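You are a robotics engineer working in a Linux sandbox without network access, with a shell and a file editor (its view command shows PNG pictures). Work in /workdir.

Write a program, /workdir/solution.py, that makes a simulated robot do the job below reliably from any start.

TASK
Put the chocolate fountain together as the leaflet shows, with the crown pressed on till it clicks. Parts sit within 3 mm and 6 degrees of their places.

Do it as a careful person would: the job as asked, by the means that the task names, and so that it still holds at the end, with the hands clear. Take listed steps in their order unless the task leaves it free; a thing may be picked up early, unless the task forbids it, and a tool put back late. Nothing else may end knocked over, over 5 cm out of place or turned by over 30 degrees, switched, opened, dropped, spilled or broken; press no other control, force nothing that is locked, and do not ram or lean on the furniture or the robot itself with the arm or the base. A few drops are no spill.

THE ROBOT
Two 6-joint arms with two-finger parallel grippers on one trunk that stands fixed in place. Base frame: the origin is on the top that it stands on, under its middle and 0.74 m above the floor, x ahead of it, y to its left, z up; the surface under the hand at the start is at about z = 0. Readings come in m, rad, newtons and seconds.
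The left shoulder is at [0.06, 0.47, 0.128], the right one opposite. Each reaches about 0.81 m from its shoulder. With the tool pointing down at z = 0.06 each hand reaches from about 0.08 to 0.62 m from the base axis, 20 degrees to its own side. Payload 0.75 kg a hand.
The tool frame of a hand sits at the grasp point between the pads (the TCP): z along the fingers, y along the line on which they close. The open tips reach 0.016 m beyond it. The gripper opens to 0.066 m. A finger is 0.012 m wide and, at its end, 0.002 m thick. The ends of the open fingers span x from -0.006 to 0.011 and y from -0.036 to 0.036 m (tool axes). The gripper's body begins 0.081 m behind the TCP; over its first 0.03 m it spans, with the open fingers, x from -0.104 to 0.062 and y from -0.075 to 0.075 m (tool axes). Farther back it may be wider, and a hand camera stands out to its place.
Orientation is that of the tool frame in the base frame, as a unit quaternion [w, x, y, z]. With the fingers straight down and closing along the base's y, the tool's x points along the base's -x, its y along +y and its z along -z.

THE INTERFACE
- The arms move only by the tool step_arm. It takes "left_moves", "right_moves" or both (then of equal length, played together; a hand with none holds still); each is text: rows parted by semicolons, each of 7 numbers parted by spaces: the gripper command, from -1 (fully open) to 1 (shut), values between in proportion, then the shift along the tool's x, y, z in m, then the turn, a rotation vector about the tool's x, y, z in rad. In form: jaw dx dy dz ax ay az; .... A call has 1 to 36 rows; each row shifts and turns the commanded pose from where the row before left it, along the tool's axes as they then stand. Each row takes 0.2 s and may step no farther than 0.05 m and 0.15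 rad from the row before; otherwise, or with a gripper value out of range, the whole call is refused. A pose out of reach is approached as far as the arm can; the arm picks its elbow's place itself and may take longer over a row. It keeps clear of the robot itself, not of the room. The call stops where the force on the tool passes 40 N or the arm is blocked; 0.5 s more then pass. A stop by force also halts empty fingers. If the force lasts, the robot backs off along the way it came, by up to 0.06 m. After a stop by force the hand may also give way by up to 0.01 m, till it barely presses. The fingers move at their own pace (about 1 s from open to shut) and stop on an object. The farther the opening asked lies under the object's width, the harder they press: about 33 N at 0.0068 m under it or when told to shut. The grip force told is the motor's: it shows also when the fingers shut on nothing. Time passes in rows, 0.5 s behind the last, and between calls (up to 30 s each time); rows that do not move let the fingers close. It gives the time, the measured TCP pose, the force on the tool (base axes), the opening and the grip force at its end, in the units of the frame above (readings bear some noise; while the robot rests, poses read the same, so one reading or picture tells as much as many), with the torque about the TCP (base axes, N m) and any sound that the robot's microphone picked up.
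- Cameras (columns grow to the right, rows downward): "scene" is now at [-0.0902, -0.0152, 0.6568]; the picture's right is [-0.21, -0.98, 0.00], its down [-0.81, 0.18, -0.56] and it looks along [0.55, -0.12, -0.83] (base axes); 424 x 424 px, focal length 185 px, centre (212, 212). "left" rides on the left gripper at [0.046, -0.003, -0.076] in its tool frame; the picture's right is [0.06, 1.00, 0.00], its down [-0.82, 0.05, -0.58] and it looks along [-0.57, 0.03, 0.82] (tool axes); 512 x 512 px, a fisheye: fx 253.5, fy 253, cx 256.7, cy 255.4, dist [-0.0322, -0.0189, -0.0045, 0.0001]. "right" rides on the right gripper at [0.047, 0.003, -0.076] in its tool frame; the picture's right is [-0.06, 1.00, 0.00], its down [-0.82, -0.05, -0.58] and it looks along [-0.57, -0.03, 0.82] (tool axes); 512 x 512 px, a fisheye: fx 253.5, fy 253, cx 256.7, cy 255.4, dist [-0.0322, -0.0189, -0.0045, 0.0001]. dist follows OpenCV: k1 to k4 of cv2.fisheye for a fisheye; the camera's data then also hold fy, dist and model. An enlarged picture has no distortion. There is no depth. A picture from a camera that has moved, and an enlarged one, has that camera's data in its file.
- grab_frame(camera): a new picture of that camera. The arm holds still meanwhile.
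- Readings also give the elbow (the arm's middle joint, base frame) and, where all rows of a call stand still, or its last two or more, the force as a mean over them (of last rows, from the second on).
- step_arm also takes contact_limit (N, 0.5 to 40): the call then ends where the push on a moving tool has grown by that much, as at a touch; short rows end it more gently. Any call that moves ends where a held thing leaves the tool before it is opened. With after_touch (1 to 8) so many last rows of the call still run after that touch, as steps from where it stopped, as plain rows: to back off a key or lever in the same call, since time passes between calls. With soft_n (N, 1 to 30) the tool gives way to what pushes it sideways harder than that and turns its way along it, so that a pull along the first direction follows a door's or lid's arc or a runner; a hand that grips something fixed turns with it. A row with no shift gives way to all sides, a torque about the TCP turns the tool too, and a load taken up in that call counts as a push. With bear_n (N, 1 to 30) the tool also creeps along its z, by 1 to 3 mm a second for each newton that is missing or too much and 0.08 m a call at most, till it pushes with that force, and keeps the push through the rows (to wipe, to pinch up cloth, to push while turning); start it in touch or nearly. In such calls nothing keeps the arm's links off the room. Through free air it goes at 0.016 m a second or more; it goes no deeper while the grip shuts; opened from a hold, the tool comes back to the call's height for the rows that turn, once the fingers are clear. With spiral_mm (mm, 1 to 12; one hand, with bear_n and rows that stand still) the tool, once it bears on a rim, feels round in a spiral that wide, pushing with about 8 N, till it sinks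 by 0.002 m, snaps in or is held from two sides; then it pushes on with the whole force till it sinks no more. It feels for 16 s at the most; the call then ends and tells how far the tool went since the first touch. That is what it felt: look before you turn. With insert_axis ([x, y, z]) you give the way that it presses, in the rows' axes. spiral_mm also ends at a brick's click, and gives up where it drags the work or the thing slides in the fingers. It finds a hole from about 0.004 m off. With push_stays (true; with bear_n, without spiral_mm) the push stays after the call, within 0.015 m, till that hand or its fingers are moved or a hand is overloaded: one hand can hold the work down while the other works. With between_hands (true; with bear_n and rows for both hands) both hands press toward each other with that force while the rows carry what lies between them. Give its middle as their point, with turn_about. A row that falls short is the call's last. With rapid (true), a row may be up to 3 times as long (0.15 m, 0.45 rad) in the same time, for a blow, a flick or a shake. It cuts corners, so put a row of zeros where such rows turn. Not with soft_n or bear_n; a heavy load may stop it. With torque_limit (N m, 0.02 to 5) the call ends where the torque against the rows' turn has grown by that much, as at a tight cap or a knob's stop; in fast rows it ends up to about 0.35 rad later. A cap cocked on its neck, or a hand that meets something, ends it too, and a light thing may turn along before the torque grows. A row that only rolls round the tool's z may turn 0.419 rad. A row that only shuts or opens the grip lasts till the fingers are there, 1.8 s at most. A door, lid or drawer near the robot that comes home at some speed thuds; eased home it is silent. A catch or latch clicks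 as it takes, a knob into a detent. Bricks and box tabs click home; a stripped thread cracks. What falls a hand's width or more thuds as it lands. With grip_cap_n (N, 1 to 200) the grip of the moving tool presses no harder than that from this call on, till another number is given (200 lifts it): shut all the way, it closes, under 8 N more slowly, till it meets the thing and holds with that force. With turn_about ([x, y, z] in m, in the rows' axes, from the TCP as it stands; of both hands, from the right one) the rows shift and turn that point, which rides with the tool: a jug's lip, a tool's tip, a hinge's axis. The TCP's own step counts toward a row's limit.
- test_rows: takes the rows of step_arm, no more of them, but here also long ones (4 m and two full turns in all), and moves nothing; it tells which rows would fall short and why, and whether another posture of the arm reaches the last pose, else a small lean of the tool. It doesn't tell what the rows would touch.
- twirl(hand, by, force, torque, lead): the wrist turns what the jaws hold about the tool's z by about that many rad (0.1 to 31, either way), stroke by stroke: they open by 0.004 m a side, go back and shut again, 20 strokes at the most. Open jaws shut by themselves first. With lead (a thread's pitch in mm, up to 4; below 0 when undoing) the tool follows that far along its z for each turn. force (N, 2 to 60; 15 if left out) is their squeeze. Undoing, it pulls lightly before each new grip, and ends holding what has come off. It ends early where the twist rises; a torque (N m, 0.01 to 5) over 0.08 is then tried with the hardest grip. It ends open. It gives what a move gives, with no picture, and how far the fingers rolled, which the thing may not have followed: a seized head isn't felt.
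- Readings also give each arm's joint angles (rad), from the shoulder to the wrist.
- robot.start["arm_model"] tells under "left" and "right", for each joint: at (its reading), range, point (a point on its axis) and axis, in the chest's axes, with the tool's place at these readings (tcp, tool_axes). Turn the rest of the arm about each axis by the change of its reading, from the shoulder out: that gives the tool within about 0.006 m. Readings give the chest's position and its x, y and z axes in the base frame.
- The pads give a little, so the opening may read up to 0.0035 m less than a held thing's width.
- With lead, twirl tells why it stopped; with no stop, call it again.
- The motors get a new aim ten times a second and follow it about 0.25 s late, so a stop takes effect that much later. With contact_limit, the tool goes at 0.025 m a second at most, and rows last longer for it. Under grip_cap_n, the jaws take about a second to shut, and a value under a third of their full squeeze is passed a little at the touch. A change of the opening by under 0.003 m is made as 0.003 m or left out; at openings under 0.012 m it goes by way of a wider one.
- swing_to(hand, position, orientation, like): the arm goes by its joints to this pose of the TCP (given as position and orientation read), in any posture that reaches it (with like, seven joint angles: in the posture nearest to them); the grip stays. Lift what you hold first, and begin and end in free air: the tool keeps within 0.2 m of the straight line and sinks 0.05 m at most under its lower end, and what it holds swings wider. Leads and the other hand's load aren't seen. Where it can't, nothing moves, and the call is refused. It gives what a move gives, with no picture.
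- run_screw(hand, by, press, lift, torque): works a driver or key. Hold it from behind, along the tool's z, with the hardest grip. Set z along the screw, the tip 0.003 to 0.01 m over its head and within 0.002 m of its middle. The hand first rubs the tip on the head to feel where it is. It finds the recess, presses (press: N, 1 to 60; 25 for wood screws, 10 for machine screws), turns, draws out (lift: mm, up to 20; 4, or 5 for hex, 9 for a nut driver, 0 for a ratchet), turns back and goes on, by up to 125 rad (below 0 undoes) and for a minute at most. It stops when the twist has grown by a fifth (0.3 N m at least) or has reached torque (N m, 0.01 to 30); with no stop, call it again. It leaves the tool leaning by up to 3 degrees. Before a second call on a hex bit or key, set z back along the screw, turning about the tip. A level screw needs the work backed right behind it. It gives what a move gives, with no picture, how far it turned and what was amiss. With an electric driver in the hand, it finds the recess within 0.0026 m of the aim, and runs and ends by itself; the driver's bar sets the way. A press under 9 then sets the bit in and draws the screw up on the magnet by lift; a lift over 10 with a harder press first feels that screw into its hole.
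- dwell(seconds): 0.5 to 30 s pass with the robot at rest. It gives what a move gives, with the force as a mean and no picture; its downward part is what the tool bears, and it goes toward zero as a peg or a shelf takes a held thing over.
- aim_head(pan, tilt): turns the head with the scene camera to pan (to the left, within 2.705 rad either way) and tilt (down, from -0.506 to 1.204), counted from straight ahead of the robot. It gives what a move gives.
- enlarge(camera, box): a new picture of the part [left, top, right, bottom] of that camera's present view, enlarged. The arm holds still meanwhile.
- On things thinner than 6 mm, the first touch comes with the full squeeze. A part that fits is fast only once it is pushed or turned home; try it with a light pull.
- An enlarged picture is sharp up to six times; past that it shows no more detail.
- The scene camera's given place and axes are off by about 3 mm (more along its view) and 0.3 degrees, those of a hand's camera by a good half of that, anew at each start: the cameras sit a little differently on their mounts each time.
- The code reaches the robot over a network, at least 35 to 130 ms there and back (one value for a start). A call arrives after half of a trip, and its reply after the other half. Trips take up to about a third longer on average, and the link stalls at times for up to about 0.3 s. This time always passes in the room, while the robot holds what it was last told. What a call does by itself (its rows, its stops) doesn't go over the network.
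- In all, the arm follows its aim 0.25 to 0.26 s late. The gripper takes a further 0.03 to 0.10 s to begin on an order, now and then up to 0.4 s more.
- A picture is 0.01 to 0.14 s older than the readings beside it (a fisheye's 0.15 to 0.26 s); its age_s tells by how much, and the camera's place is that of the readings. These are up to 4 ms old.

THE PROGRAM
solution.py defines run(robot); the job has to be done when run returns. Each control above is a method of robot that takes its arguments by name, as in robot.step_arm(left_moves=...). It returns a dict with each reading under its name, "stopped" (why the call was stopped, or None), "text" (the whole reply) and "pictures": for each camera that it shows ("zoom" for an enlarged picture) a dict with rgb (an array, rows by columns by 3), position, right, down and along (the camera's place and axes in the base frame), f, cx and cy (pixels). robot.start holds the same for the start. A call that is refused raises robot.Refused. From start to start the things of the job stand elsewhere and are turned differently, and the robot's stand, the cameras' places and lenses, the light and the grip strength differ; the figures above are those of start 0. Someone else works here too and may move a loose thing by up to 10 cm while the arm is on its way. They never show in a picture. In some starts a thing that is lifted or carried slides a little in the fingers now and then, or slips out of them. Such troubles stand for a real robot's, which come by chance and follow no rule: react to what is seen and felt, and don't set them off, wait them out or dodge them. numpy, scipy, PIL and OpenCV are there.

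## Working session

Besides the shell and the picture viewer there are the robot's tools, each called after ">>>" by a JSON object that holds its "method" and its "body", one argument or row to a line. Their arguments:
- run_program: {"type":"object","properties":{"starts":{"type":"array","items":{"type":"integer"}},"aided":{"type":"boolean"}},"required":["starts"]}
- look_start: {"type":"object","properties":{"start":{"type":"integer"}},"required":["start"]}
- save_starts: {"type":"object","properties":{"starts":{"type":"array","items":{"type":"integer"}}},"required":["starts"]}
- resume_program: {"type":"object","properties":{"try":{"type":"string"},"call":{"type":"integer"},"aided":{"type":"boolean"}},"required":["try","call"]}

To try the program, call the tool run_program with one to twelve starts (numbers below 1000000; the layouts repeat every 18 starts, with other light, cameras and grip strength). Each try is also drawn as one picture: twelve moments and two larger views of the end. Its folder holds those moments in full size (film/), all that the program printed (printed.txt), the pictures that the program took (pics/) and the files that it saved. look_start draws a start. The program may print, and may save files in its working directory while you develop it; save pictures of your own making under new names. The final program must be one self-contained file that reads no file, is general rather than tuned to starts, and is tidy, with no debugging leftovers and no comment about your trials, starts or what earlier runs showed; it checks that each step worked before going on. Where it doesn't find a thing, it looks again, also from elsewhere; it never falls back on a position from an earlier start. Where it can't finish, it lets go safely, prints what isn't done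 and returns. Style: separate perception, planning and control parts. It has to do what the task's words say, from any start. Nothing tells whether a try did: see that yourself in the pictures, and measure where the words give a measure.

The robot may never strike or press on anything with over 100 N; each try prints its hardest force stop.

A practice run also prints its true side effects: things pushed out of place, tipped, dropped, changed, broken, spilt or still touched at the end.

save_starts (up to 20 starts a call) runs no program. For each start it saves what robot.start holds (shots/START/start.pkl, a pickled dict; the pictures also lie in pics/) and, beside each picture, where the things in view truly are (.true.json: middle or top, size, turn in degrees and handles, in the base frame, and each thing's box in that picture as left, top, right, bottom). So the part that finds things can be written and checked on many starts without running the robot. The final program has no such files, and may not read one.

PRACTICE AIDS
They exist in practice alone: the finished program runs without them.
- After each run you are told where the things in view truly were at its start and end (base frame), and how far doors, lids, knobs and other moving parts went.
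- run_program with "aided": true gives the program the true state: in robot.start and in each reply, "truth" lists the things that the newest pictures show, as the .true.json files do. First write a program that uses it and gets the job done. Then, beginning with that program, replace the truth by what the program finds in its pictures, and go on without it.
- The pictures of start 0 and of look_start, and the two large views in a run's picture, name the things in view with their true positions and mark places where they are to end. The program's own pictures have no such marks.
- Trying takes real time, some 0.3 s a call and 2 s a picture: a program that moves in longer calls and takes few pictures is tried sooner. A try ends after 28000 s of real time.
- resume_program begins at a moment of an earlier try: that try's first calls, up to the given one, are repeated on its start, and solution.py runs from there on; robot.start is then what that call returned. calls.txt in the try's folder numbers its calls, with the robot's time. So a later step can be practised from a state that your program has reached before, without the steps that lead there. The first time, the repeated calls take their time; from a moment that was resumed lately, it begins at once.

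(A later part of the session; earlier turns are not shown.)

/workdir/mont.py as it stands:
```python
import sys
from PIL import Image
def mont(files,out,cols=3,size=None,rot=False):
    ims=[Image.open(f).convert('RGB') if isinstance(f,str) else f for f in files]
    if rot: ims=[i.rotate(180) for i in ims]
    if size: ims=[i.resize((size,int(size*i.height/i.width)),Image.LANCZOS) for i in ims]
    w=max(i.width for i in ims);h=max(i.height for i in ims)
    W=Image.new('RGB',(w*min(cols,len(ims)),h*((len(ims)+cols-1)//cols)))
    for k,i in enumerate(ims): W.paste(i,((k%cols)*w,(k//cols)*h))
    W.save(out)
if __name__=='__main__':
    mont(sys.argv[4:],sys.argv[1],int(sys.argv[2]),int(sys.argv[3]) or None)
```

View /workdir/pics/a.png

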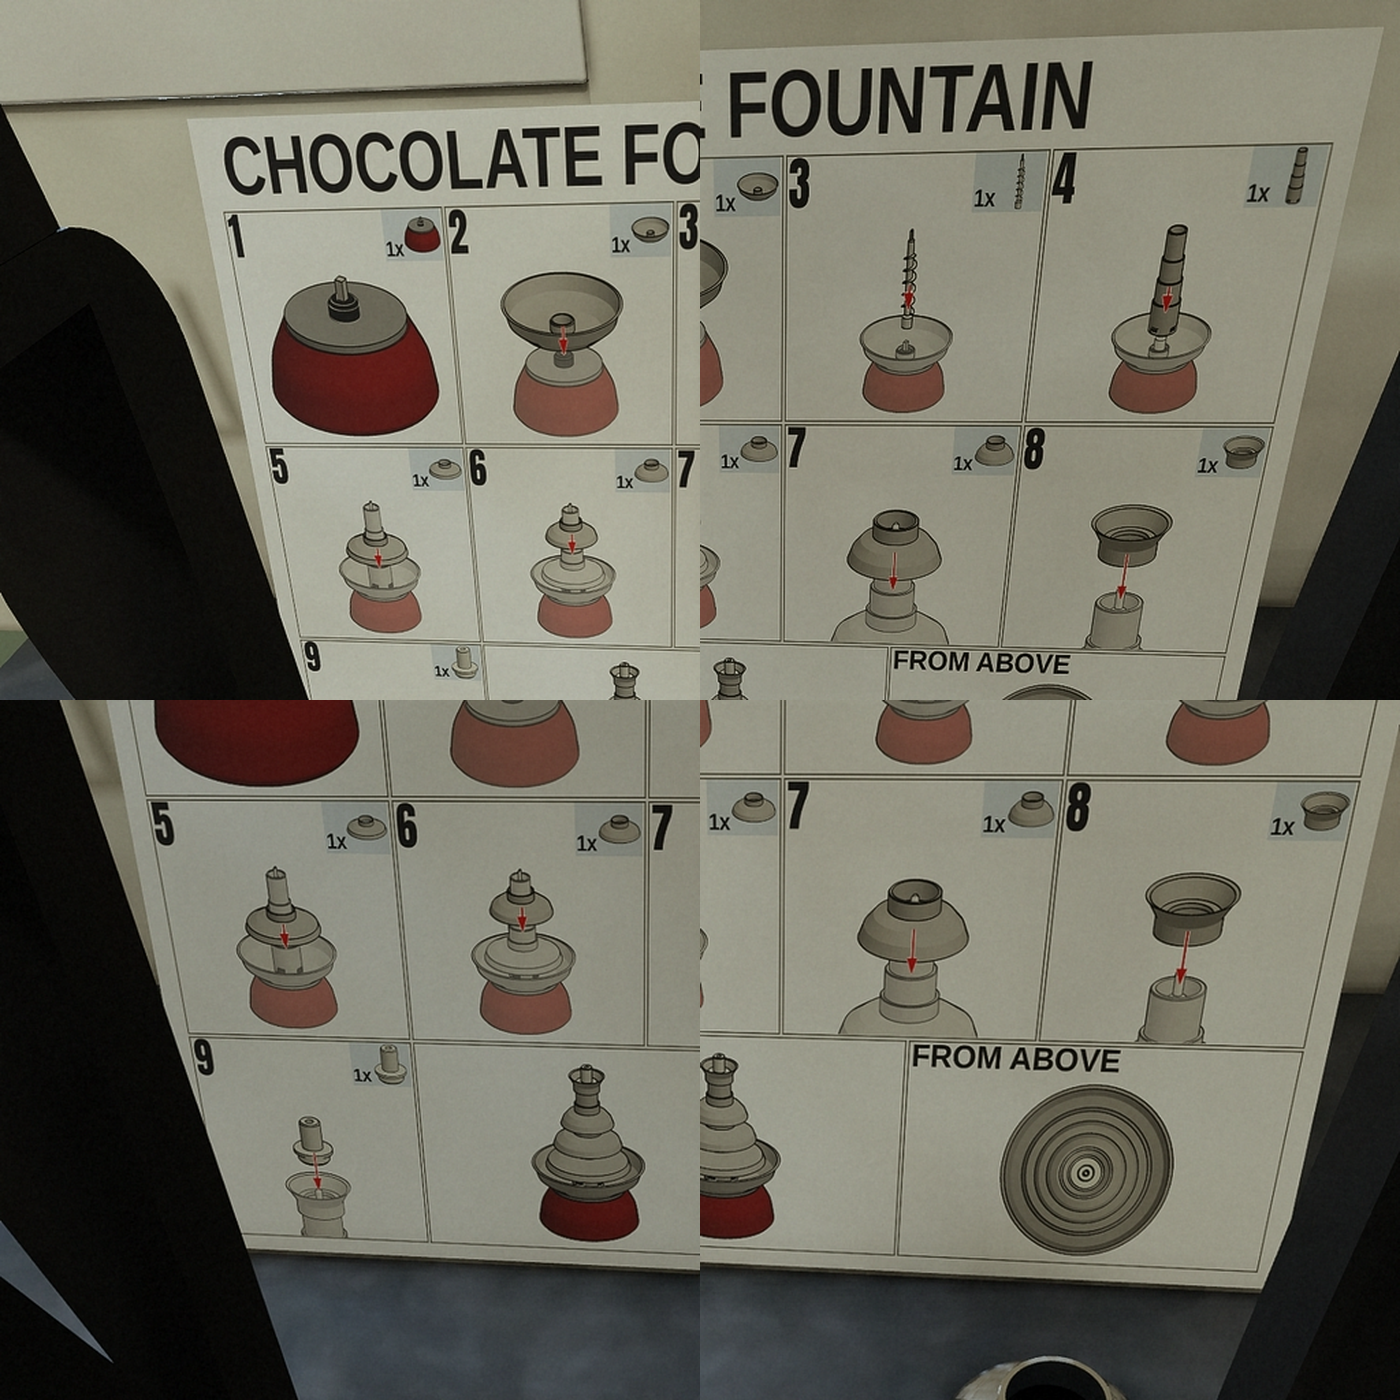

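View /workdir/pics/b.png

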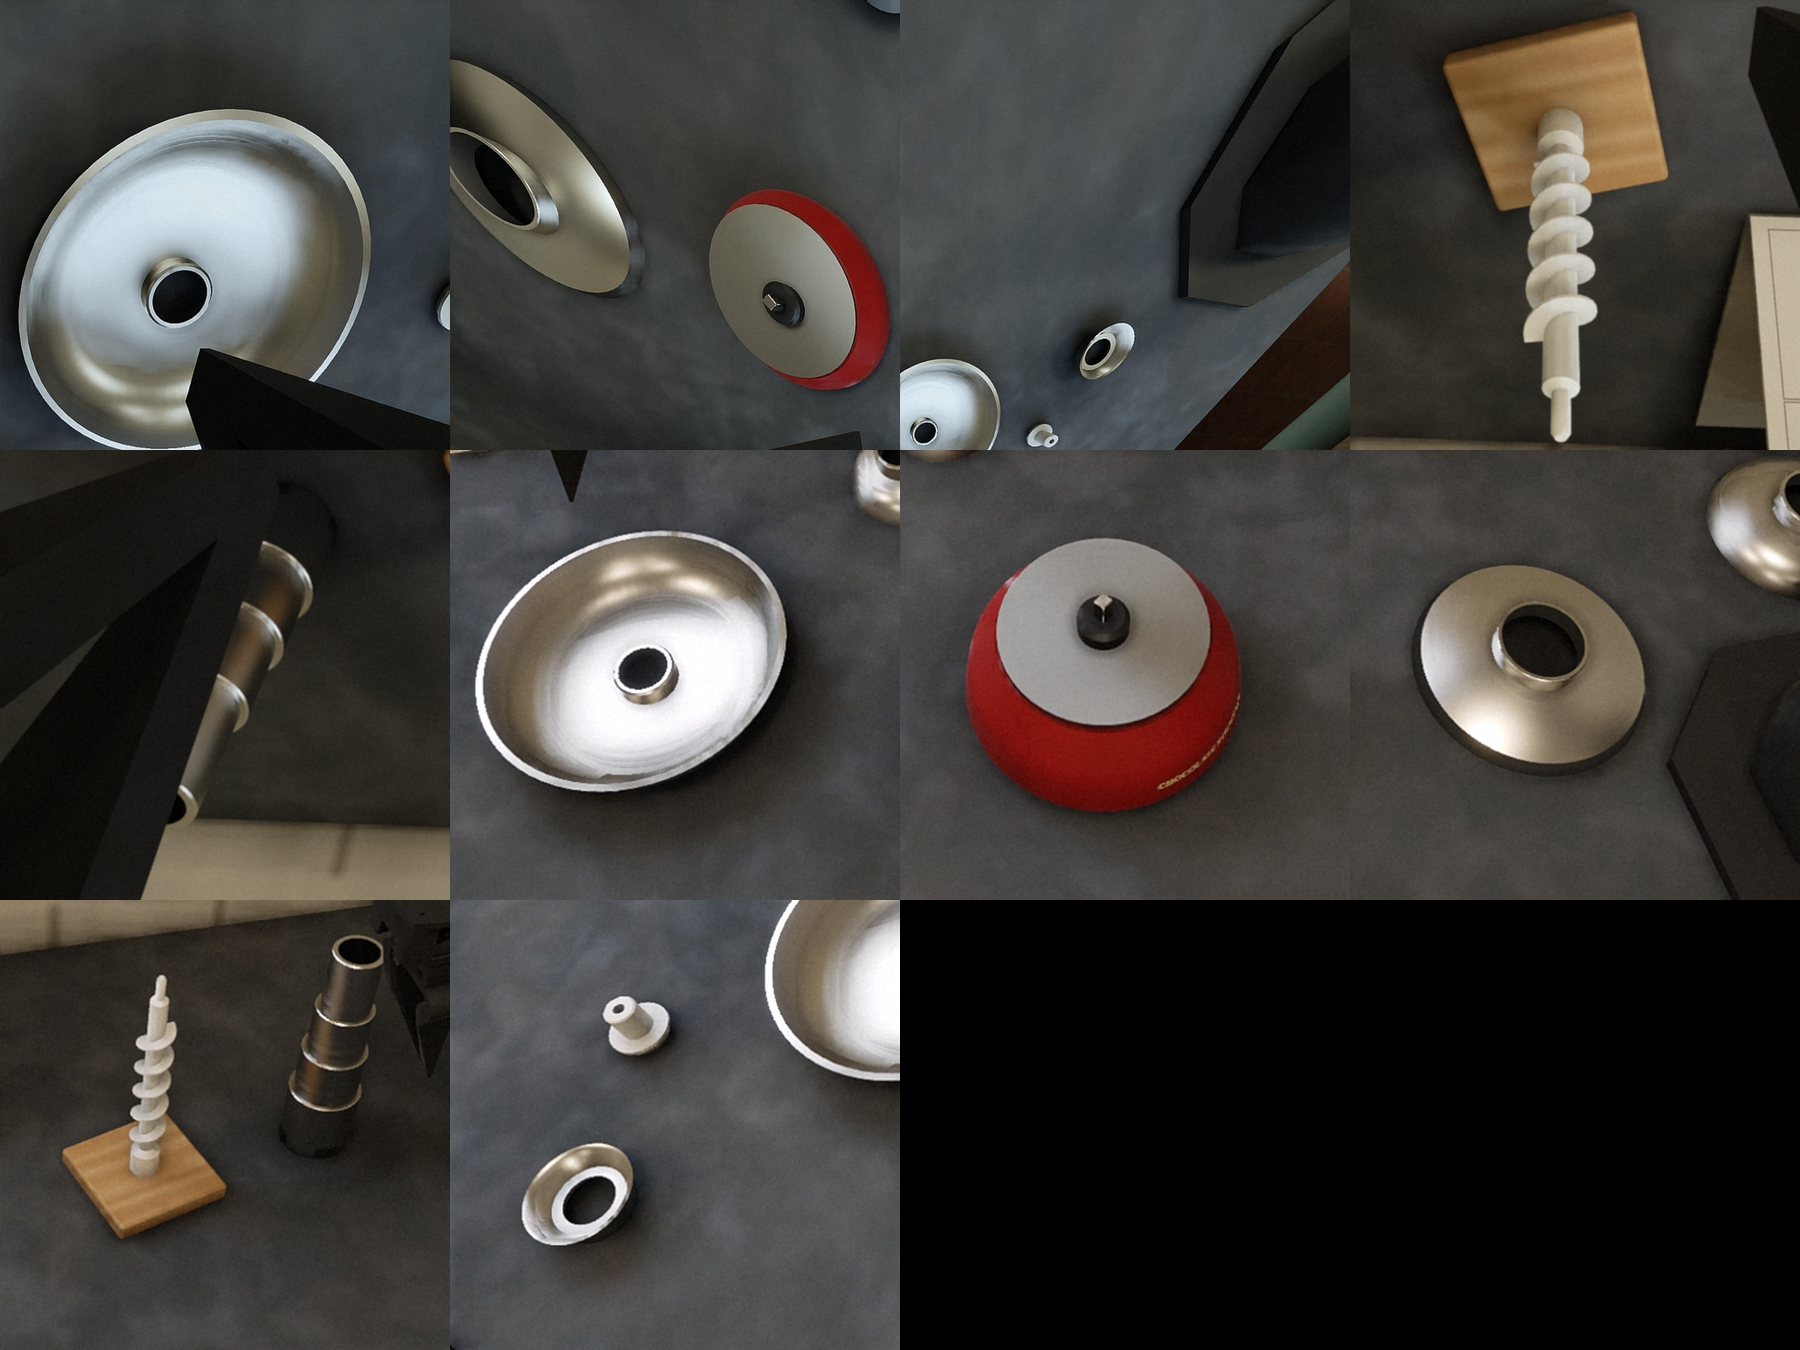

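```bash
mkdir -p /workdir/dev && cd /workdir
cat > dev/x0.py <<'E'
import numpy as np, pickle
from scipy.spatial.transform import Rotation as Ro
def R_of(q): return Ro.from_quat([q[1],q[2],q[3],q[0]]).as_matrix()
def rot(v): return Ro.from_rotvec(v).as_matrix()
def rv(R): return Ro.from_matrix(R).as_rotvec()
def mkT(R,p):
    T=np.eye(4);T[:3,:3]=R;T[:3,3]=p;return T
def toolR(az,tilt,flip=False):
    z=np.array([np.sin(tilt)*np.cos(az),np.sin(tilt)*np.sin(az),-np.cos(tilt)]);y=np.array([-np.sin(az),np.cos(az),0])
    if flip:y=-y
    return np.column_stack([np.cross(y,z),y,z])
SH={'left':np.array([0.06,0.47,0.128]),'right':np.array([0.06,-0.47,0.128])}
D=np.radians
class X:
    def __init__(s,robot):
        s.r=robot;s.last=dict(robot.start);s.log=[];s.n=0
        s.cmd={h:s.pose(h) for h in SH};s.jaw={h:(-1 if s.last[h+'_finger_gap']>0.06 else 1) for h in SH}
        s.truth={t['name']:t for t in robot.start.get('truth',[])}
        s.log.append(dict(n=0,call='start',reply={k:v for k,v in robot.start.items() if k!='pictures'}))
    def pose(s,h): return mkT(R_of(s.last[h+'_orientation']),s.last[h+'_position'])
    def call(s,name,**kw):
        r=getattr(s.r,name)(**kw);s.n+=1
        s.last.update({k:v for k,v in r.items() if k!='pictures'})
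        for t in r.get('truth',[]): s.truth[t['name']]=t
        s.log.append(dict(n=s.n,call=name,kw=kw,reply={k:v for k,v in r.items() if k!='pictures'},state={k:v for k,v in s.last.items() if k not in('pictures','text','truth')},cmd={h:s.cmd[h].copy() for h in SH},cams={c:{k:v for k,v in p.items() if k!='rgb'} for c,p in r['pictures'].items()}))
        if r['stopped']: print('  stopped',s.n,r['stopped'])
        return r
    def save(s): pickle.dump(s.log,open('log.pkl','wb'))
    def go(s,h,T,step=0.03,astep=0.12,still=0,**kw):
        A=s.cmd[h];d=T[:3,3]-A[:3,3];w=rv(A[:3,:3].T@T[:3,:3])
        n=max(1,int(np.ceil(max(np.linalg.norm(d)/step,np.linalg.norm(w)/astep))))
        P=[mkT(A[:3,:3]@rot(w*i/n),A[:3,3]+d*i/n) for i in range(1,n+1)]+[T]*still
        return s.path(h,P,**kw)
    def path(s,h,P,**kw):
        A=s.cmd[h];rows=[]
        for B in P:
            M=np.linalg.inv(A)@B;rows.append('%.3f '%s.jaw[h]+' '.join('%.5f'%v for v in [*M[:3,3],*rv(M[:3,:3])]));A=B
        for i in range(0,len(rows),36):
            s.cmd[h]=P[min(i+35,len(P)-1)]
            r=s.call('step_arm',**{h+'_moves':';'.join(rows[i:i+36])},**kw)
            if r['stopped']:
                s.cmd[h]=s.pose(h);break
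        return r
    def settle(s,h,T,n=3,**kw):
        r=s.go(h,T,**kw)
        for i in range(n):
            M=s.pose(h);e=T[:3,3]-M[:3,3];w=rv(T[:3,:3]@M[:3,:3].T)
            if np.linalg.norm(e)<0.0007 and np.linalg.norm(w)<0.006:break
            r=s.go(h,mkT(rot(w)@s.cmd[h][:3,:3],s.cmd[h][:3,3]+e))
        return r
    def grip(s,h,j,**kw):
        s.jaw[h]=j
        return s.call('step_arm',**{h+'_moves':'%.3f 0 0 0 0 0 0'%j},**kw)
    def radial(s,h,p):
        return np.arctan2(p[1]-SH[h][1],p[0]-SH[h][0])
    def at(s,h,p,tilt=0,daz=0,flip=False):
        return mkT(toolR(s.radial(h,p)+D(daz),D(tilt),flip),p)
    def frame(s,c):
        r=s.call('grab_frame',camera=c);s.lastpic=r['pictures'][c];return s.lastpic
    def campose(s,c):
        p=s.r.start['pictures'][c];C=mkT(np.column_stack([p['right'],p['down'],p['along']]),p['position'])
        if c!='scene':
            T0=mkT(R_of(s.r.start[c+'_orientation']),s.r.start[c+'_position']);C=s.pose(c)@np.linalg.inv(T0)@C
        return C,p
    def zoom(s,c,P,size):
        C,p=s.campose(c);v=C[:3,:3].T@(np.array(P)-C[:3,3]);hw=size/2/np.linalg.norm(v)
        if c=='scene':
            u=np.array([p['cx'],p['cy']])+p['f']*v[:2]/v[2];hw*=p['f']*np.linalg.norm(v)/v[2];N=424
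        else:
            r=np.hypot(v[0],v[1]);th=np.arctan2(r,v[2]);k=p['dist'];td=th*(1+k[0]*th**2+k[1]*th**4+k[2]*th**6+k[3]*th**8)
            u=np.array([p['cx'],p['cy']])+p['f']*td*v[:2]/r;hw*=p['f'];N=512
        b=np.clip([u[0]-hw,u[1]-hw,u[0]+hw,u[1]+hw],0,N)
        try: return s.call('enlarge',camera=c,box=[int(round(x)) for x in b])['pictures']['zoom']
        except s.r.Refused as e: s.n+=1;print('refused',e)
    def c(s,n): return np.array(s.truth[n]['centre'])
    def show(s,h,tag=''):
        M=s.pose(h);C=s.cmd[h]
        print(s.n,tag,h,'p',np.round(M[:3,3],4),'err',np.round((M[:3,3]-C[:3,3])*1e3,1),np.round(np.degrees(rv(M[:3,:3]@C[:3,:3].T)),1),'F',s.last[h+'_ft_force'],'gap',s.last[h+'_finger_gap'],s.last[h+'_grip_force'],'q',s.last[h+'_joint angles'])
E
cat > dev/e1.py <<'E'
def run(robot):
    x=X(robot)
    try: main(x)
    finally: x.save()
def main(x):
    L,R='left','right'
    x.go(L,x.at(L,[0.25,0.40,0.28],30));x.show(L)
    x.go(R,x.at(R,[0.30,-0.42,0.28],30));x.show(R)
    x.frame('scene')
    for n in ['fountain base','basin','auger','tower','large tier','middle tier','small tier','auger guide','crown']:
        x.zoom('scene',x.c(n),max(x.truth[n]['size'])*1.2)
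    x.frame(L);x.frame(R)
    # side views
    x.go(R,x.at(R,[0.42,-0.385,0.25],50));x.go(R,x.at(R,[0.42,-0.385,0.085],50));x.show(R);x.frame(R)
    t=x.c('tower');x.zoom(R,t,0.2)
    for z in (0.03,0.085,0.14): x.zoom(R,[t[0],t[1],z],0.08)
    x.go(R,x.at(R,[0.40,-0.28,0.10],50));x.show(R);x.frame(R)
    t=x.c('auger');x.zoom(R,t,0.2)
    for z in (0.04,0.10,0.16): x.zoom(R,[t[0],t[1],z],0.08)
    x.go(R,x.at(R,[0.37,-0.16,0.07],50));x.go(R,x.at(R,[0.41,-0.095,0.05],45));x.show(R);x.frame(R)
    x.zoom(R,x.c('small tier'),0.11)
    x.go(R,x.at(R,[0.41,-0.095,0.28],45));x.show(R);x.frame(R)
    x.go(R,x.at(R,[0.21,-0.17,0.28],45));x.go(R,x.at(R,[0.21,-0.17,0.11],45));x.show(R);x.frame(R)
    t=x.c('fountain base');x.zoom(R,t,0.2);x.zoom(R,[t[0],t[1],0.088],0.055)
    x.go(R,x.at(R,[0.22,-0.14,0.2],10));x.show(R);x.frame(R);x.zoom(R,[t[0],t[1],0.088],0.055)
    # look at the right gripper from the left one
    x.go(R,mkT(toolR(0,0),[0.36,-0.10,0.16]));x.show(R)
    x.go(L,mkT(toolR(D(-90),D(55)),[0.36,0.12,0.22]));x.show(L);x.frame(L)
    x.zoom(L,[0.36,-0.10,0.25],0.28);x.zoom(L,[0.36,-0.10,0.18],0.1)
    x.go(R,mkT(toolR(D(90),0),[0.36,-0.10,0.16]));x.show(R)
    x.zoom(L,[0.36,-0.10,0.25],0.28);x.zoom(L,[0.36,-0.10,0.18],0.1)
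    x.grip(R,1);x.show(R);x.zoom(L,[0.36,-0.10,0.25],0.28);x.zoom(L,[0.36,-0.10,0.18],0.1);x.frame(R)
E
cat dev/x0.py dev/e1.py > solution.py
```

```text
(no output)
```

>>> {"method": "run_program", "body": {
  "starts": [0],
  "aided": true
}}

```text
start 0: the program ran to its end; ended at 33 s after 53 calls; force stops 0; side effects: none; picture: runs/004_start0/film.png
truly, at the start (base frame, m): fountain base middle [0.235, -0.082, 0.052], turned -52.0 degrees; basin middle [0.34, 0.171, 0.018], turned 90.0 degrees; auger middle [0.499, -0.214, 0.098], turned -74.0 degrees; tower middle [0.518, -0.354, 0.083], turned 179.0 degrees; large tier middle [0.178, -0.314, 0.018], turned 174.0 degrees; middle tier middle [0.236, -0.524, 0.018], turned 119.0 degrees; small tier middle [0.472, -0.013, 0.018], turned 168.0 degrees; auger guide middle [0.33, 0.347, 0.017], turned -110.0 degrees; crown middle [0.222, 0.36, 0.011], turned -11.0 degrees; drying peg middle [0.499, -0.214, 0.015], turned -74.0 degrees; leaflet middle [0.656, 0.099, 0.133], turned -90.0 degrees
truly, at the end (base frame, m): fountain base middle [0.235, -0.082, 0.052], turned -52.0 degrees; basin middle [0.34, 0.171, 0.018], turned 90.0 degrees; auger middle [0.499, -0.214, 0.098], turned -74.0 degrees; tower middle [0.518, -0.354, 0.083], turned 179.0 degrees; large tier middle [0.178, -0.314, 0.018], turned 174.0 degrees; middle tier middle [0.236, -0.524, 0.018], turned 119.0 degrees; small tier middle [0.472, -0.013, 0.018], turned 168.0 degrees; auger guide middle [0.33, 0.347, 0.017], turned -110.0 degrees; crown middle [0.222, 0.36, 0.011], turned -11.0 degrees; drying peg middle [0.499, -0.214, 0.015], turned -74.0 degrees; leaflet middle [0.656, 0.099, 0.133], turned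 -90.0 degrees
1  left p [0.2518 0.4025 0.2793] err [ 1.8  2.5 -0.7] [-1.1 -0.1  0.2] F [1.5, -2.5, 3.6] gap 0.066 0.0 q [0.297, -0.852, 0.0, 2.149, 0.042, 1.316, -0.049]
2  right p [ 0.2971 -0.4191  0.2807] err [-2.9  0.9  0.7] [ 0.4 -0.  -0.1] F [2.5, 3.2, 4.2] gap 0.066 0.2 q [0.206, -0.714, 0.0, 2.084, 0.007, 1.246, 0.003]
16  right p [ 0.4223 -0.385   0.0889] err [2.3 0.  3.9] [ 0.6 -0.3 -0.4] F [0.4, 1.1, 3.7] gap 0.066 0.0 q [0.229, -0.159, 0.0, 2.541, -0.035, -0.122, 0.042]
22  right p [ 0.3993 -0.282   0.0992] err [-0.7 -2.  -0.8] [ 0.  -0.  -0.2] F [-4.6, -4.0, -0.3] gap 0.066 0.0 q [0.506, -0.143, 0.0, 2.47, 0.014, -0.058, -0.014]
29  right p [ 0.4111 -0.0996  0.0503] err [ 1.1 -4.6  0.3] [-0.   0.1 -0.4] F [-4.2, -5.3, 2.6] gap 0.066 0.0 q [0.812, 0.312, 0.0, 2.004, 0.068, 0.042, -0.07]
32  right p [ 0.4131 -0.0958  0.2662] err [  3.1  -0.8 -13.8] [-0.9  1.1 -0.6] F [1.1, 0.6, -5.0] gap 0.066 0.1 q [0.817, 0.058, 0.0, 1.557, -0.007, 0.766, 0.009]
35  right p [ 0.2094 -0.1688  0.1149] err [-0.6  1.2  4.9] [ 0.2 -0.9  0.3] F [0.1, 0.1, 3.3] gap 0.066 0.1 q [1.117, -0.361, 0.0, 2.553, -0.068, 0.154, 0.061]
39  right p [ 0.2205 -0.1431  0.1982] err [ 0.5 -3.1 -1.8] [-0.2 -0.9 -0.7] F [-1.9, -6.2, -2.8] gap 0.066 0.2 q [1.124, -0.094, 0.0, 1.791, -0.019, 1.269, 0.019]
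42  right p [ 0.3579 -0.0992  0.1591] err [-2.1  0.8 -0.9] [-0.3 -0.3  0.5] F [-5.8, -7.7, -1.8] gap 0.066 0.0 q [0.897, 0.417, 0.0, 1.216, -0.009, 1.506, 0.888]
43  left p [0.3584 0.1237 0.2189] err [-1.6  3.7 -1.1] [-0.3  0.4  0.1] F [-6.2, 4.2, -1.4] gap 0.066 0.1 q [0.548, 0.017, 0.0, 1.871, 1.042, 0.948, -1.532]
47  right p [ 0.3592 -0.0985  0.1603] err [-0.8  1.5  0.3] [-0.3 -0.2 -0.3] F [-3.2, -3.9, -1.5] gap 0.066 0.1 q [0.895, 0.424, 0.0, 1.203, -0.005, 1.517, -0.672]
50  right p [ 0.3603 -0.098   0.16  ] err [0.3 2.  0. ] [-0.2 -0.5 -0.2] F [-1.7, -1.8, -0.6] gap 0.0 25.7 q [0.895, 0.424, 0.0, 1.203, -0.009, 1.511, -0.674]
```

```bash
cd /workdir; ls runs/004_start0 runs/004_start0/pics | grep -v json | tr '\n' ' '; python3 -c "
from mont import mont
import glob
f=sorted(glob.glob('runs/004_start0/pics/*zoom.png'))
mont(f[9:21],'pics/a.png',4,500,True)
mont(f[21:],'pics/b.png',3,500,True)
"
```

```text
runs/004_start0: calls.txt film film.png log.pkl pics printed.txt solution.py  runs/004_start0/pics: 000_left.png 000_right.png 000_scene.png 004_scene.png 005_zoom.png 006_zoom.png 007_zoom.png 008_zoom.png 009_zoom.png 010_zoom.png 011_zoom.png 012_zoom.png 013_zoom.png 014_left.png 015_right.png 018_right.png 019_zoom.png 020_zoom.png 021_zoom.png 022_zoom.png 025_right.png 026_zoom.png 027_zoom.png 028_zoom.png 029_zoom.png 032_right.png 033_zoom.png 036_right.png 039_right.png 040_zoom.png 041_zoom.png 044_right.png 045_zoom.png 049_left.png 050_zoom.png 051_zoom.png 053_zoom.png 054_zoom.png 057_zoom.png 058_zoom.png 059_right.png 
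```

View /workdir/pics/a.png

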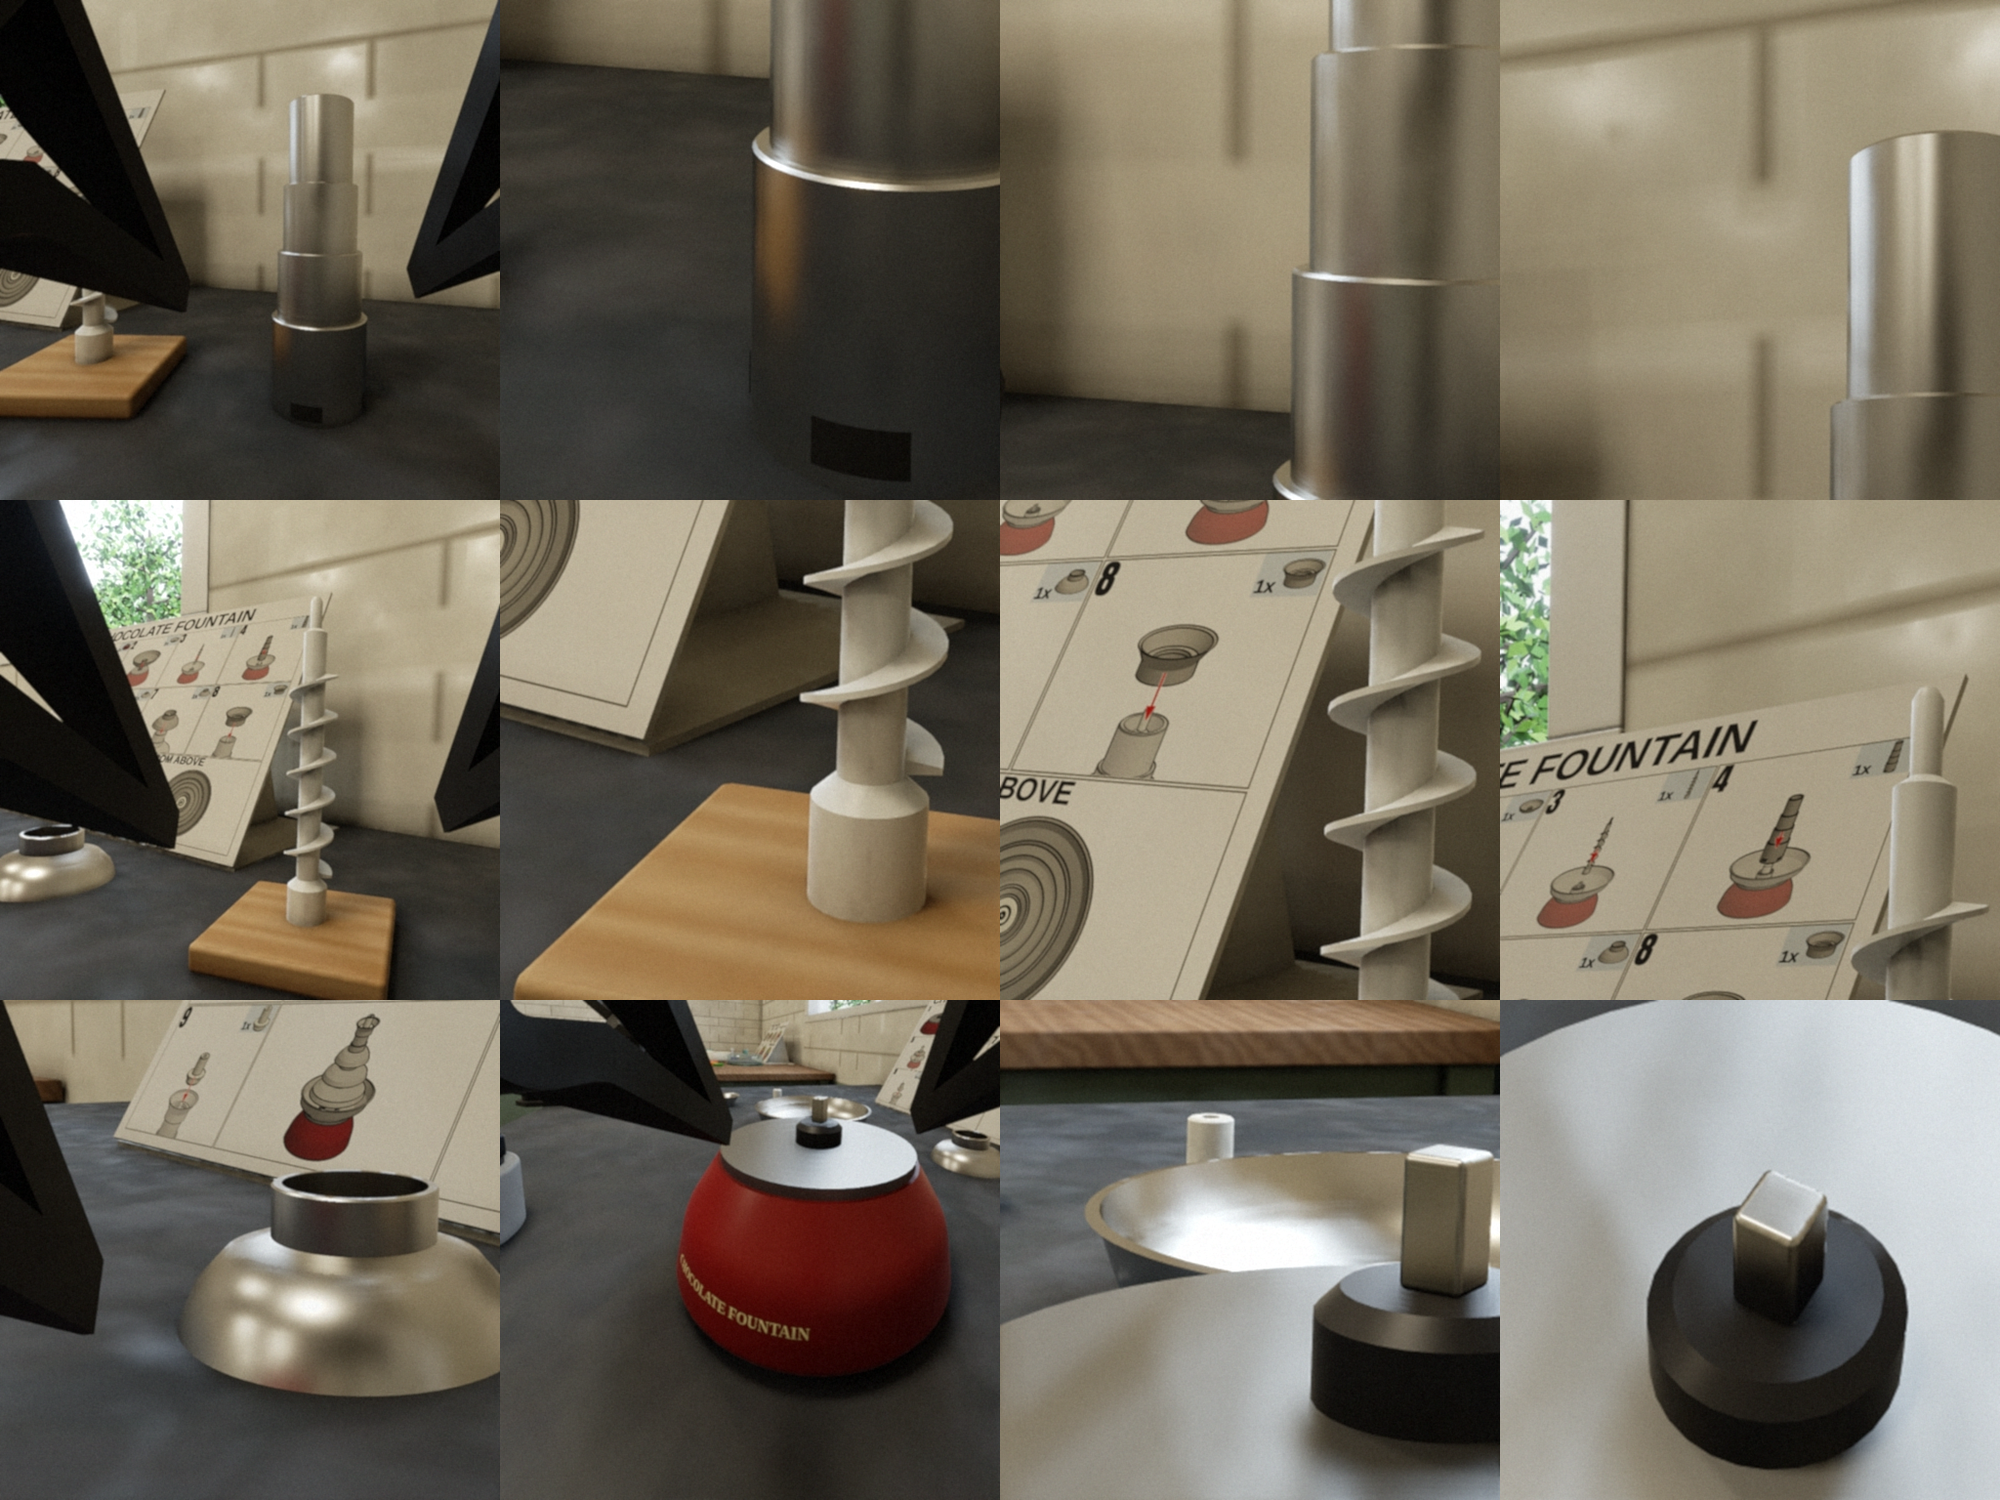

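View /workdir/pics/b.png

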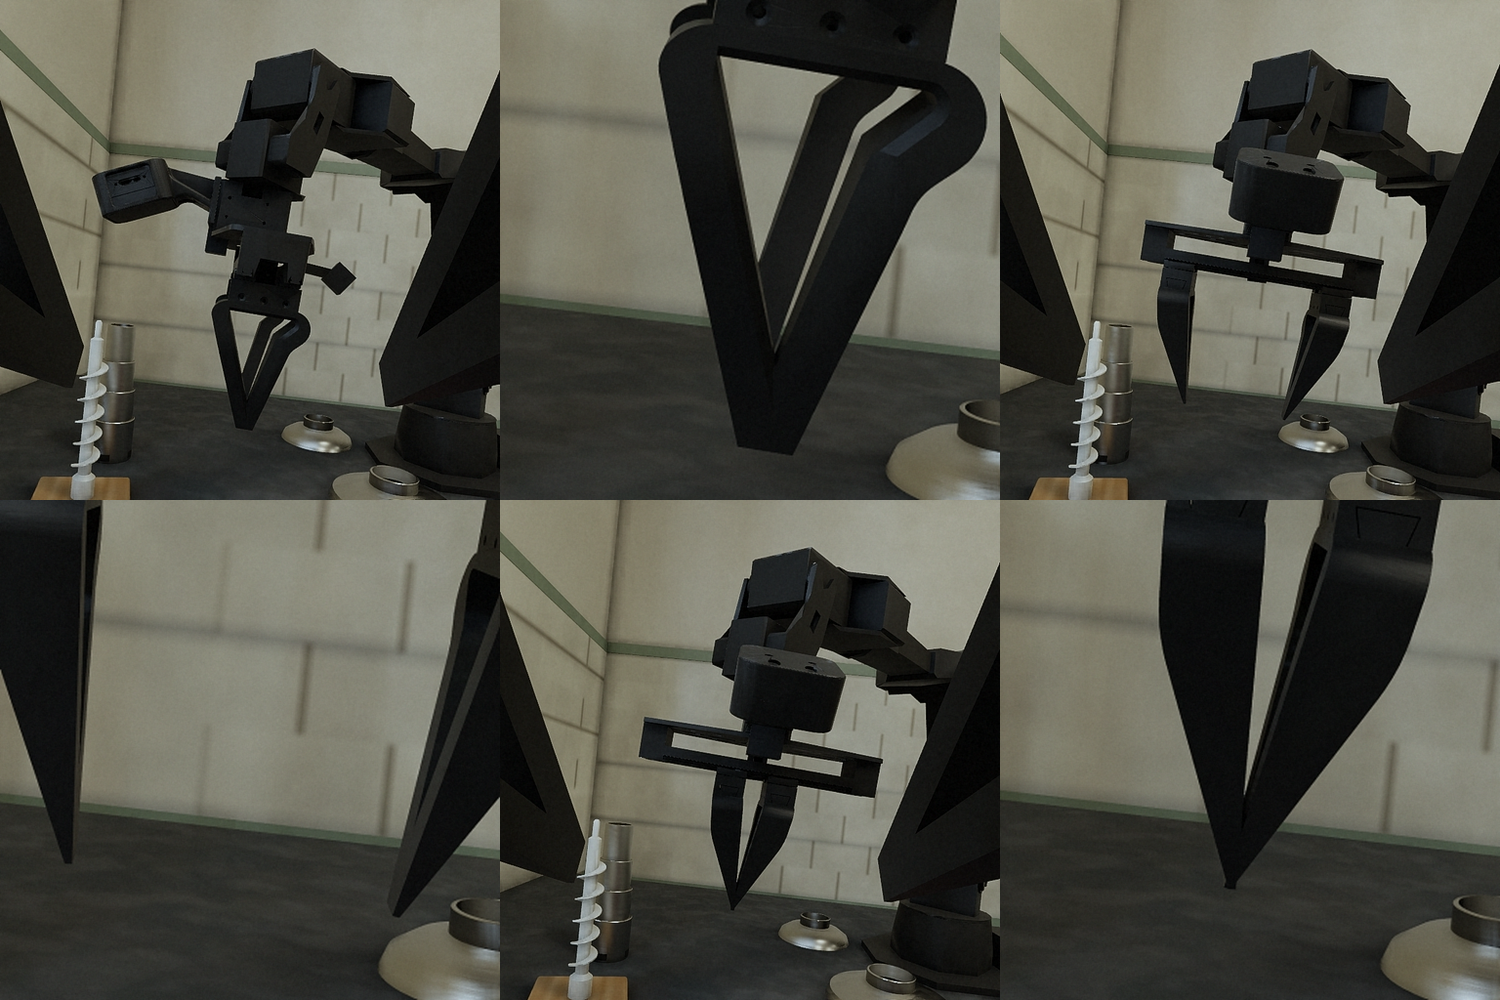

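```bash
cd /workdir; cat > dev/e2.py <<'E'
def run(robot):
    x=X(robot)
    try: main(x)
    finally: x.save()
def inspect(x,h,n,zg,size,mid,length=0):
    o='left' if h=='right' else 'right'; sg=1 if h=='right' else -1
    c=x.c(n);P=lambda z:x.at(h,[c[0],c[1],z],0)
    x.go(o,x.at(o,[0.30,sg*0.36,0.28],30))
    x.go(h,P(0.24));x.settle(h,P(zg+0.05));x.frame(h);x.settle(h,P(zg),step=0.01);x.show(h,n);x.frame(h)
    x.grip(h,1);x.show(h,'shut');print(x.truth[n]);x.frame(h)
    x.go(h,P(zg+0.04),step=0.01);x.go(h,P(0.24));x.show(h,'up');x.frame(h);print(x.truth[n])
    S=np.array([0.22,-sg*0.14,0.30])
    x.go(h,mkT(toolR(sg*D(80),0),S))
    x.go(o,mkT(toolR(-sg*D(80),D(55)),[0.22,sg*0.0,0.29-mid]));x.frame(o)
    x.zoom(o,S-[0,0,mid],size+0.06);print(x.truth[n])
    x.zoom('scene',S-[0,0,mid],size+0.02)
    x.go(o,mkT(toolR(-sg*D(80),D(55)),[0.22,sg*0.06,0.29]))
    S2=S-[0,sg*length,0]
    x.go(h,mkT(toolR(sg*D(80),D(80)),S2));x.frame(o)
    x.zoom(o,S+[0,sg*0.01,-0.01],(size if not length else 0.04)+0.06);print(x.truth[n])
    x.go(o,x.at(o,[0.30,sg*0.36,0.28],30))
    x.go(h,mkT(toolR(sg*D(80),0),S))
    x.go(h,P(0.24));x.go(h,P(zg+0.03));x.settle(h,P(zg+0.001),step=0.01);x.grip(h,-1);x.go(h,P(0.26));x.frame(h);print(x.truth[n])
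def main(x):
    L,R='left','right'
    inspect(x,L,'crown',0.026,0.056,0.015)
    inspect(x,L,'auger guide',0.034,0.034,0.017)
    inspect(x,L,'basin',0.022,0.184,0.0)
    inspect(x,R,'large tier',0.040,0.14,0.02)
    inspect(x,R,'middle tier',0.040,0.112,0.02)
    inspect(x,R,'auger',0.162,0.168,0.065,0.14)
    inspect(x,R,'tower',0.155,0.166,0.07,0.15)
E
cat dev/x0.py dev/e2.py > solution.py
```

```text
(no output)
```

>>> {"method": "run_program", "body": {
  "starts": [0],
  "aided": true
}}

```text
start 0: the program ran to its end; ended at 295 s after 257 calls; force stops 0; side effects: none; picture: runs/005_start0/film.png
truly, at the start (base frame, m): fountain base middle [0.235, -0.082, 0.052], turned -52.0 degrees; basin middle [0.34, 0.171, 0.018], turned 90.0 degrees; auger middle [0.499, -0.214, 0.098], turned -74.0 degrees; tower middle [0.518, -0.354, 0.083], turned 179.0 degrees; large tier middle [0.178, -0.314, 0.018], turned 174.0 degrees; middle tier middle [0.236, -0.524, 0.018], turned 119.0 degrees; small tier middle [0.472, -0.013, 0.018], turned 168.0 degrees; auger guide middle [0.33, 0.347, 0.017], turned -110.0 degrees; crown middle [0.222, 0.36, 0.011], turned -11.0 degrees; drying peg middle [0.499, -0.214, 0.015], turned -74.0 degrees; leaflet middle [0.656, 0.099, 0.133], turned -90.0 degrees
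truly, at the end (base frame, m): fountain base middle [0.235, -0.082, 0.052], turned -52.0 degrees; basin middle [0.343, 0.173, 0.018], turned 90.0 degrees; auger middle [0.499, -0.217, 0.098], turned -72.0 degrees; tower middle [0.495, -0.37, 0.083], turned 178.0 degrees; large tier middle [0.18, -0.312, 0.018], turned 173.0 degrees; middle tier middle [0.234, -0.53, 0.018], turned 119.0 degrees; small tier middle [0.472, -0.013, 0.018], turned 168.0 degrees; auger guide middle [0.331, 0.349, 0.017], turned -104.0 degrees; crown middle [0.226, 0.361, 0.011], turned -14.0 degrees; drying peg middle [0.499, -0.216, 0.015], turned -74.0 degrees
{'name': 'middle tier', 'centre': [0.234, -0.53, 0.018], 'size': [0.112, 0.112, 0.035], 'yaw': 119.0, 'tilt': 0, 'foot_top_z': [0.0, 0.035]}
194 auger right p [ 0.4994 -0.2132  0.1615] err [ -1.1   2.5 -10.6] [-0.9  1.7 -0. ] F [5.0, 2.5, -1.0] gap 0.0656 0.0 q [0.529, 0.56, 0.0, 0.974, 0.0, 1.613, 0.0]
196 shut right p [ 0.5001 -0.2121  0.1635] err [-0.4  3.6 -8.6] [-0.2  0.9  0.1] F [11.5, 7.1, 1.4] gap 0.0105 32.5 q [0.529, 0.555, 0.0, 0.977, 0.003, 1.6, -0.003]
{'name': 'auger', 'centre': [0.498, -0.212, 0.098], 'size': [0.026, 0.026, 0.168], 'yaw': -73.0, 'tilt': 2, 'foot_top_z': [0.014, 0.183]}
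199 up right p [ 0.4991 -0.2139  0.2409] err [0.1 0.1 0.9] [ 0.1 -0.1 -0.1] F [-12.0, -6.0, -6.7] gap 0.0105 33.3 q [0.529, 0.648, 0.0, 0.55, 0.002, 1.943, 0.0]
{'name': 'auger', 'centre': [0.496, -0.214, 0.176], 'size': [0.026, 0.026, 0.168], 'yaw': -74.0, 'tilt': 2, 'foot_top_z': [0.091, 0.26]}
{'name': 'auger', 'centre': [0.224, -0.137, 0.23], 'size': [0.026, 0.026, 0.168], 'yaw': -25.0, 'tilt': 3, 'foot_top_z': [0.145, 0.315]}
{'name': 'auger', 'centre': [0.224, -0.217, 0.268], 'size': [0.026, 0.026, 0.168], 'yaw': -13.0, 'tilt': 75, 'foot_top_z': [0.232, 0.304]}
{'name': 'auger', 'centre': [0.499, -0.217, 0.098], 'size': [0.026, 0.026, 0.168], 'yaw': -72.0, 'tilt': 0, 'foot_top_z': [0.014, 0.182]}
231 tower right p [ 0.5182 -0.3544  0.1525] err [-1.4  0.1 -6.6] [ 0.3  0.7 -0.1] F [-1.8, -0.3, -0.4] gap 0.0658 0.0 q [0.248, 0.41, 0.0, 1.251, 0.0, 1.482, 0.002]
233 shut right p [ 0.5182 -0.3542  0.1527] err [-1.4  0.3 -6.4] [ 0.3  0.7 -0.1] F [-6.4, -1.5, 0.1] gap 0.0345 32.7 q [0.248, 0.41, 0.0, 1.25, 0.0, 1.484, 0.002]
{'name': 'tower', 'centre': [0.518, -0.355, 0.083], 'size': [0.053, 0.053, 0.166], 'yaw': 179.0, 'tilt': 1, 'foot_top_z': [0.0, 0.167]}
236 up right p [ 0.516  -0.3539  0.2357] err [-2.   0.1 -4.3] [ 0.3  0.3 -0.1] F [-11.7, -3.2, -6.3] gap 0.0345 33.2 q [0.246, 0.421, 0.0, 0.956, 0.007, 1.768, 0.002]
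{'name': 'tower', 'centre': [0.515, -0.354, 0.166], 'size': [0.053, 0.053, 0.166], 'yaw': 179.0, 'tilt': 0, 'foot_top_z': [0.083, 0.25]}
{'name': 'tower', 'centre': [0.222, -0.14, 0.224], 'size': [0.053, 0.053, 0.166], 'yaw': -116.0, 'tilt': 2, 'foot_top_z': [0.14, 0.308]}
{'name': 'tower', 'centre': [0.224, -0.224, 0.258], 'size': [0.053, 0.053, 0.166], 'yaw': -137.0, 'tilt': 69, 'foot_top_z': [0.197, 0.319]}
{'name': 'tower', 'centre': [0.495, -0.37, 0.083], 'size': [0.053, 0.053, 0.166], 'yaw': 178.0, 'tilt': 0, 'foot_top_z': [0.0, 0.166]}
```

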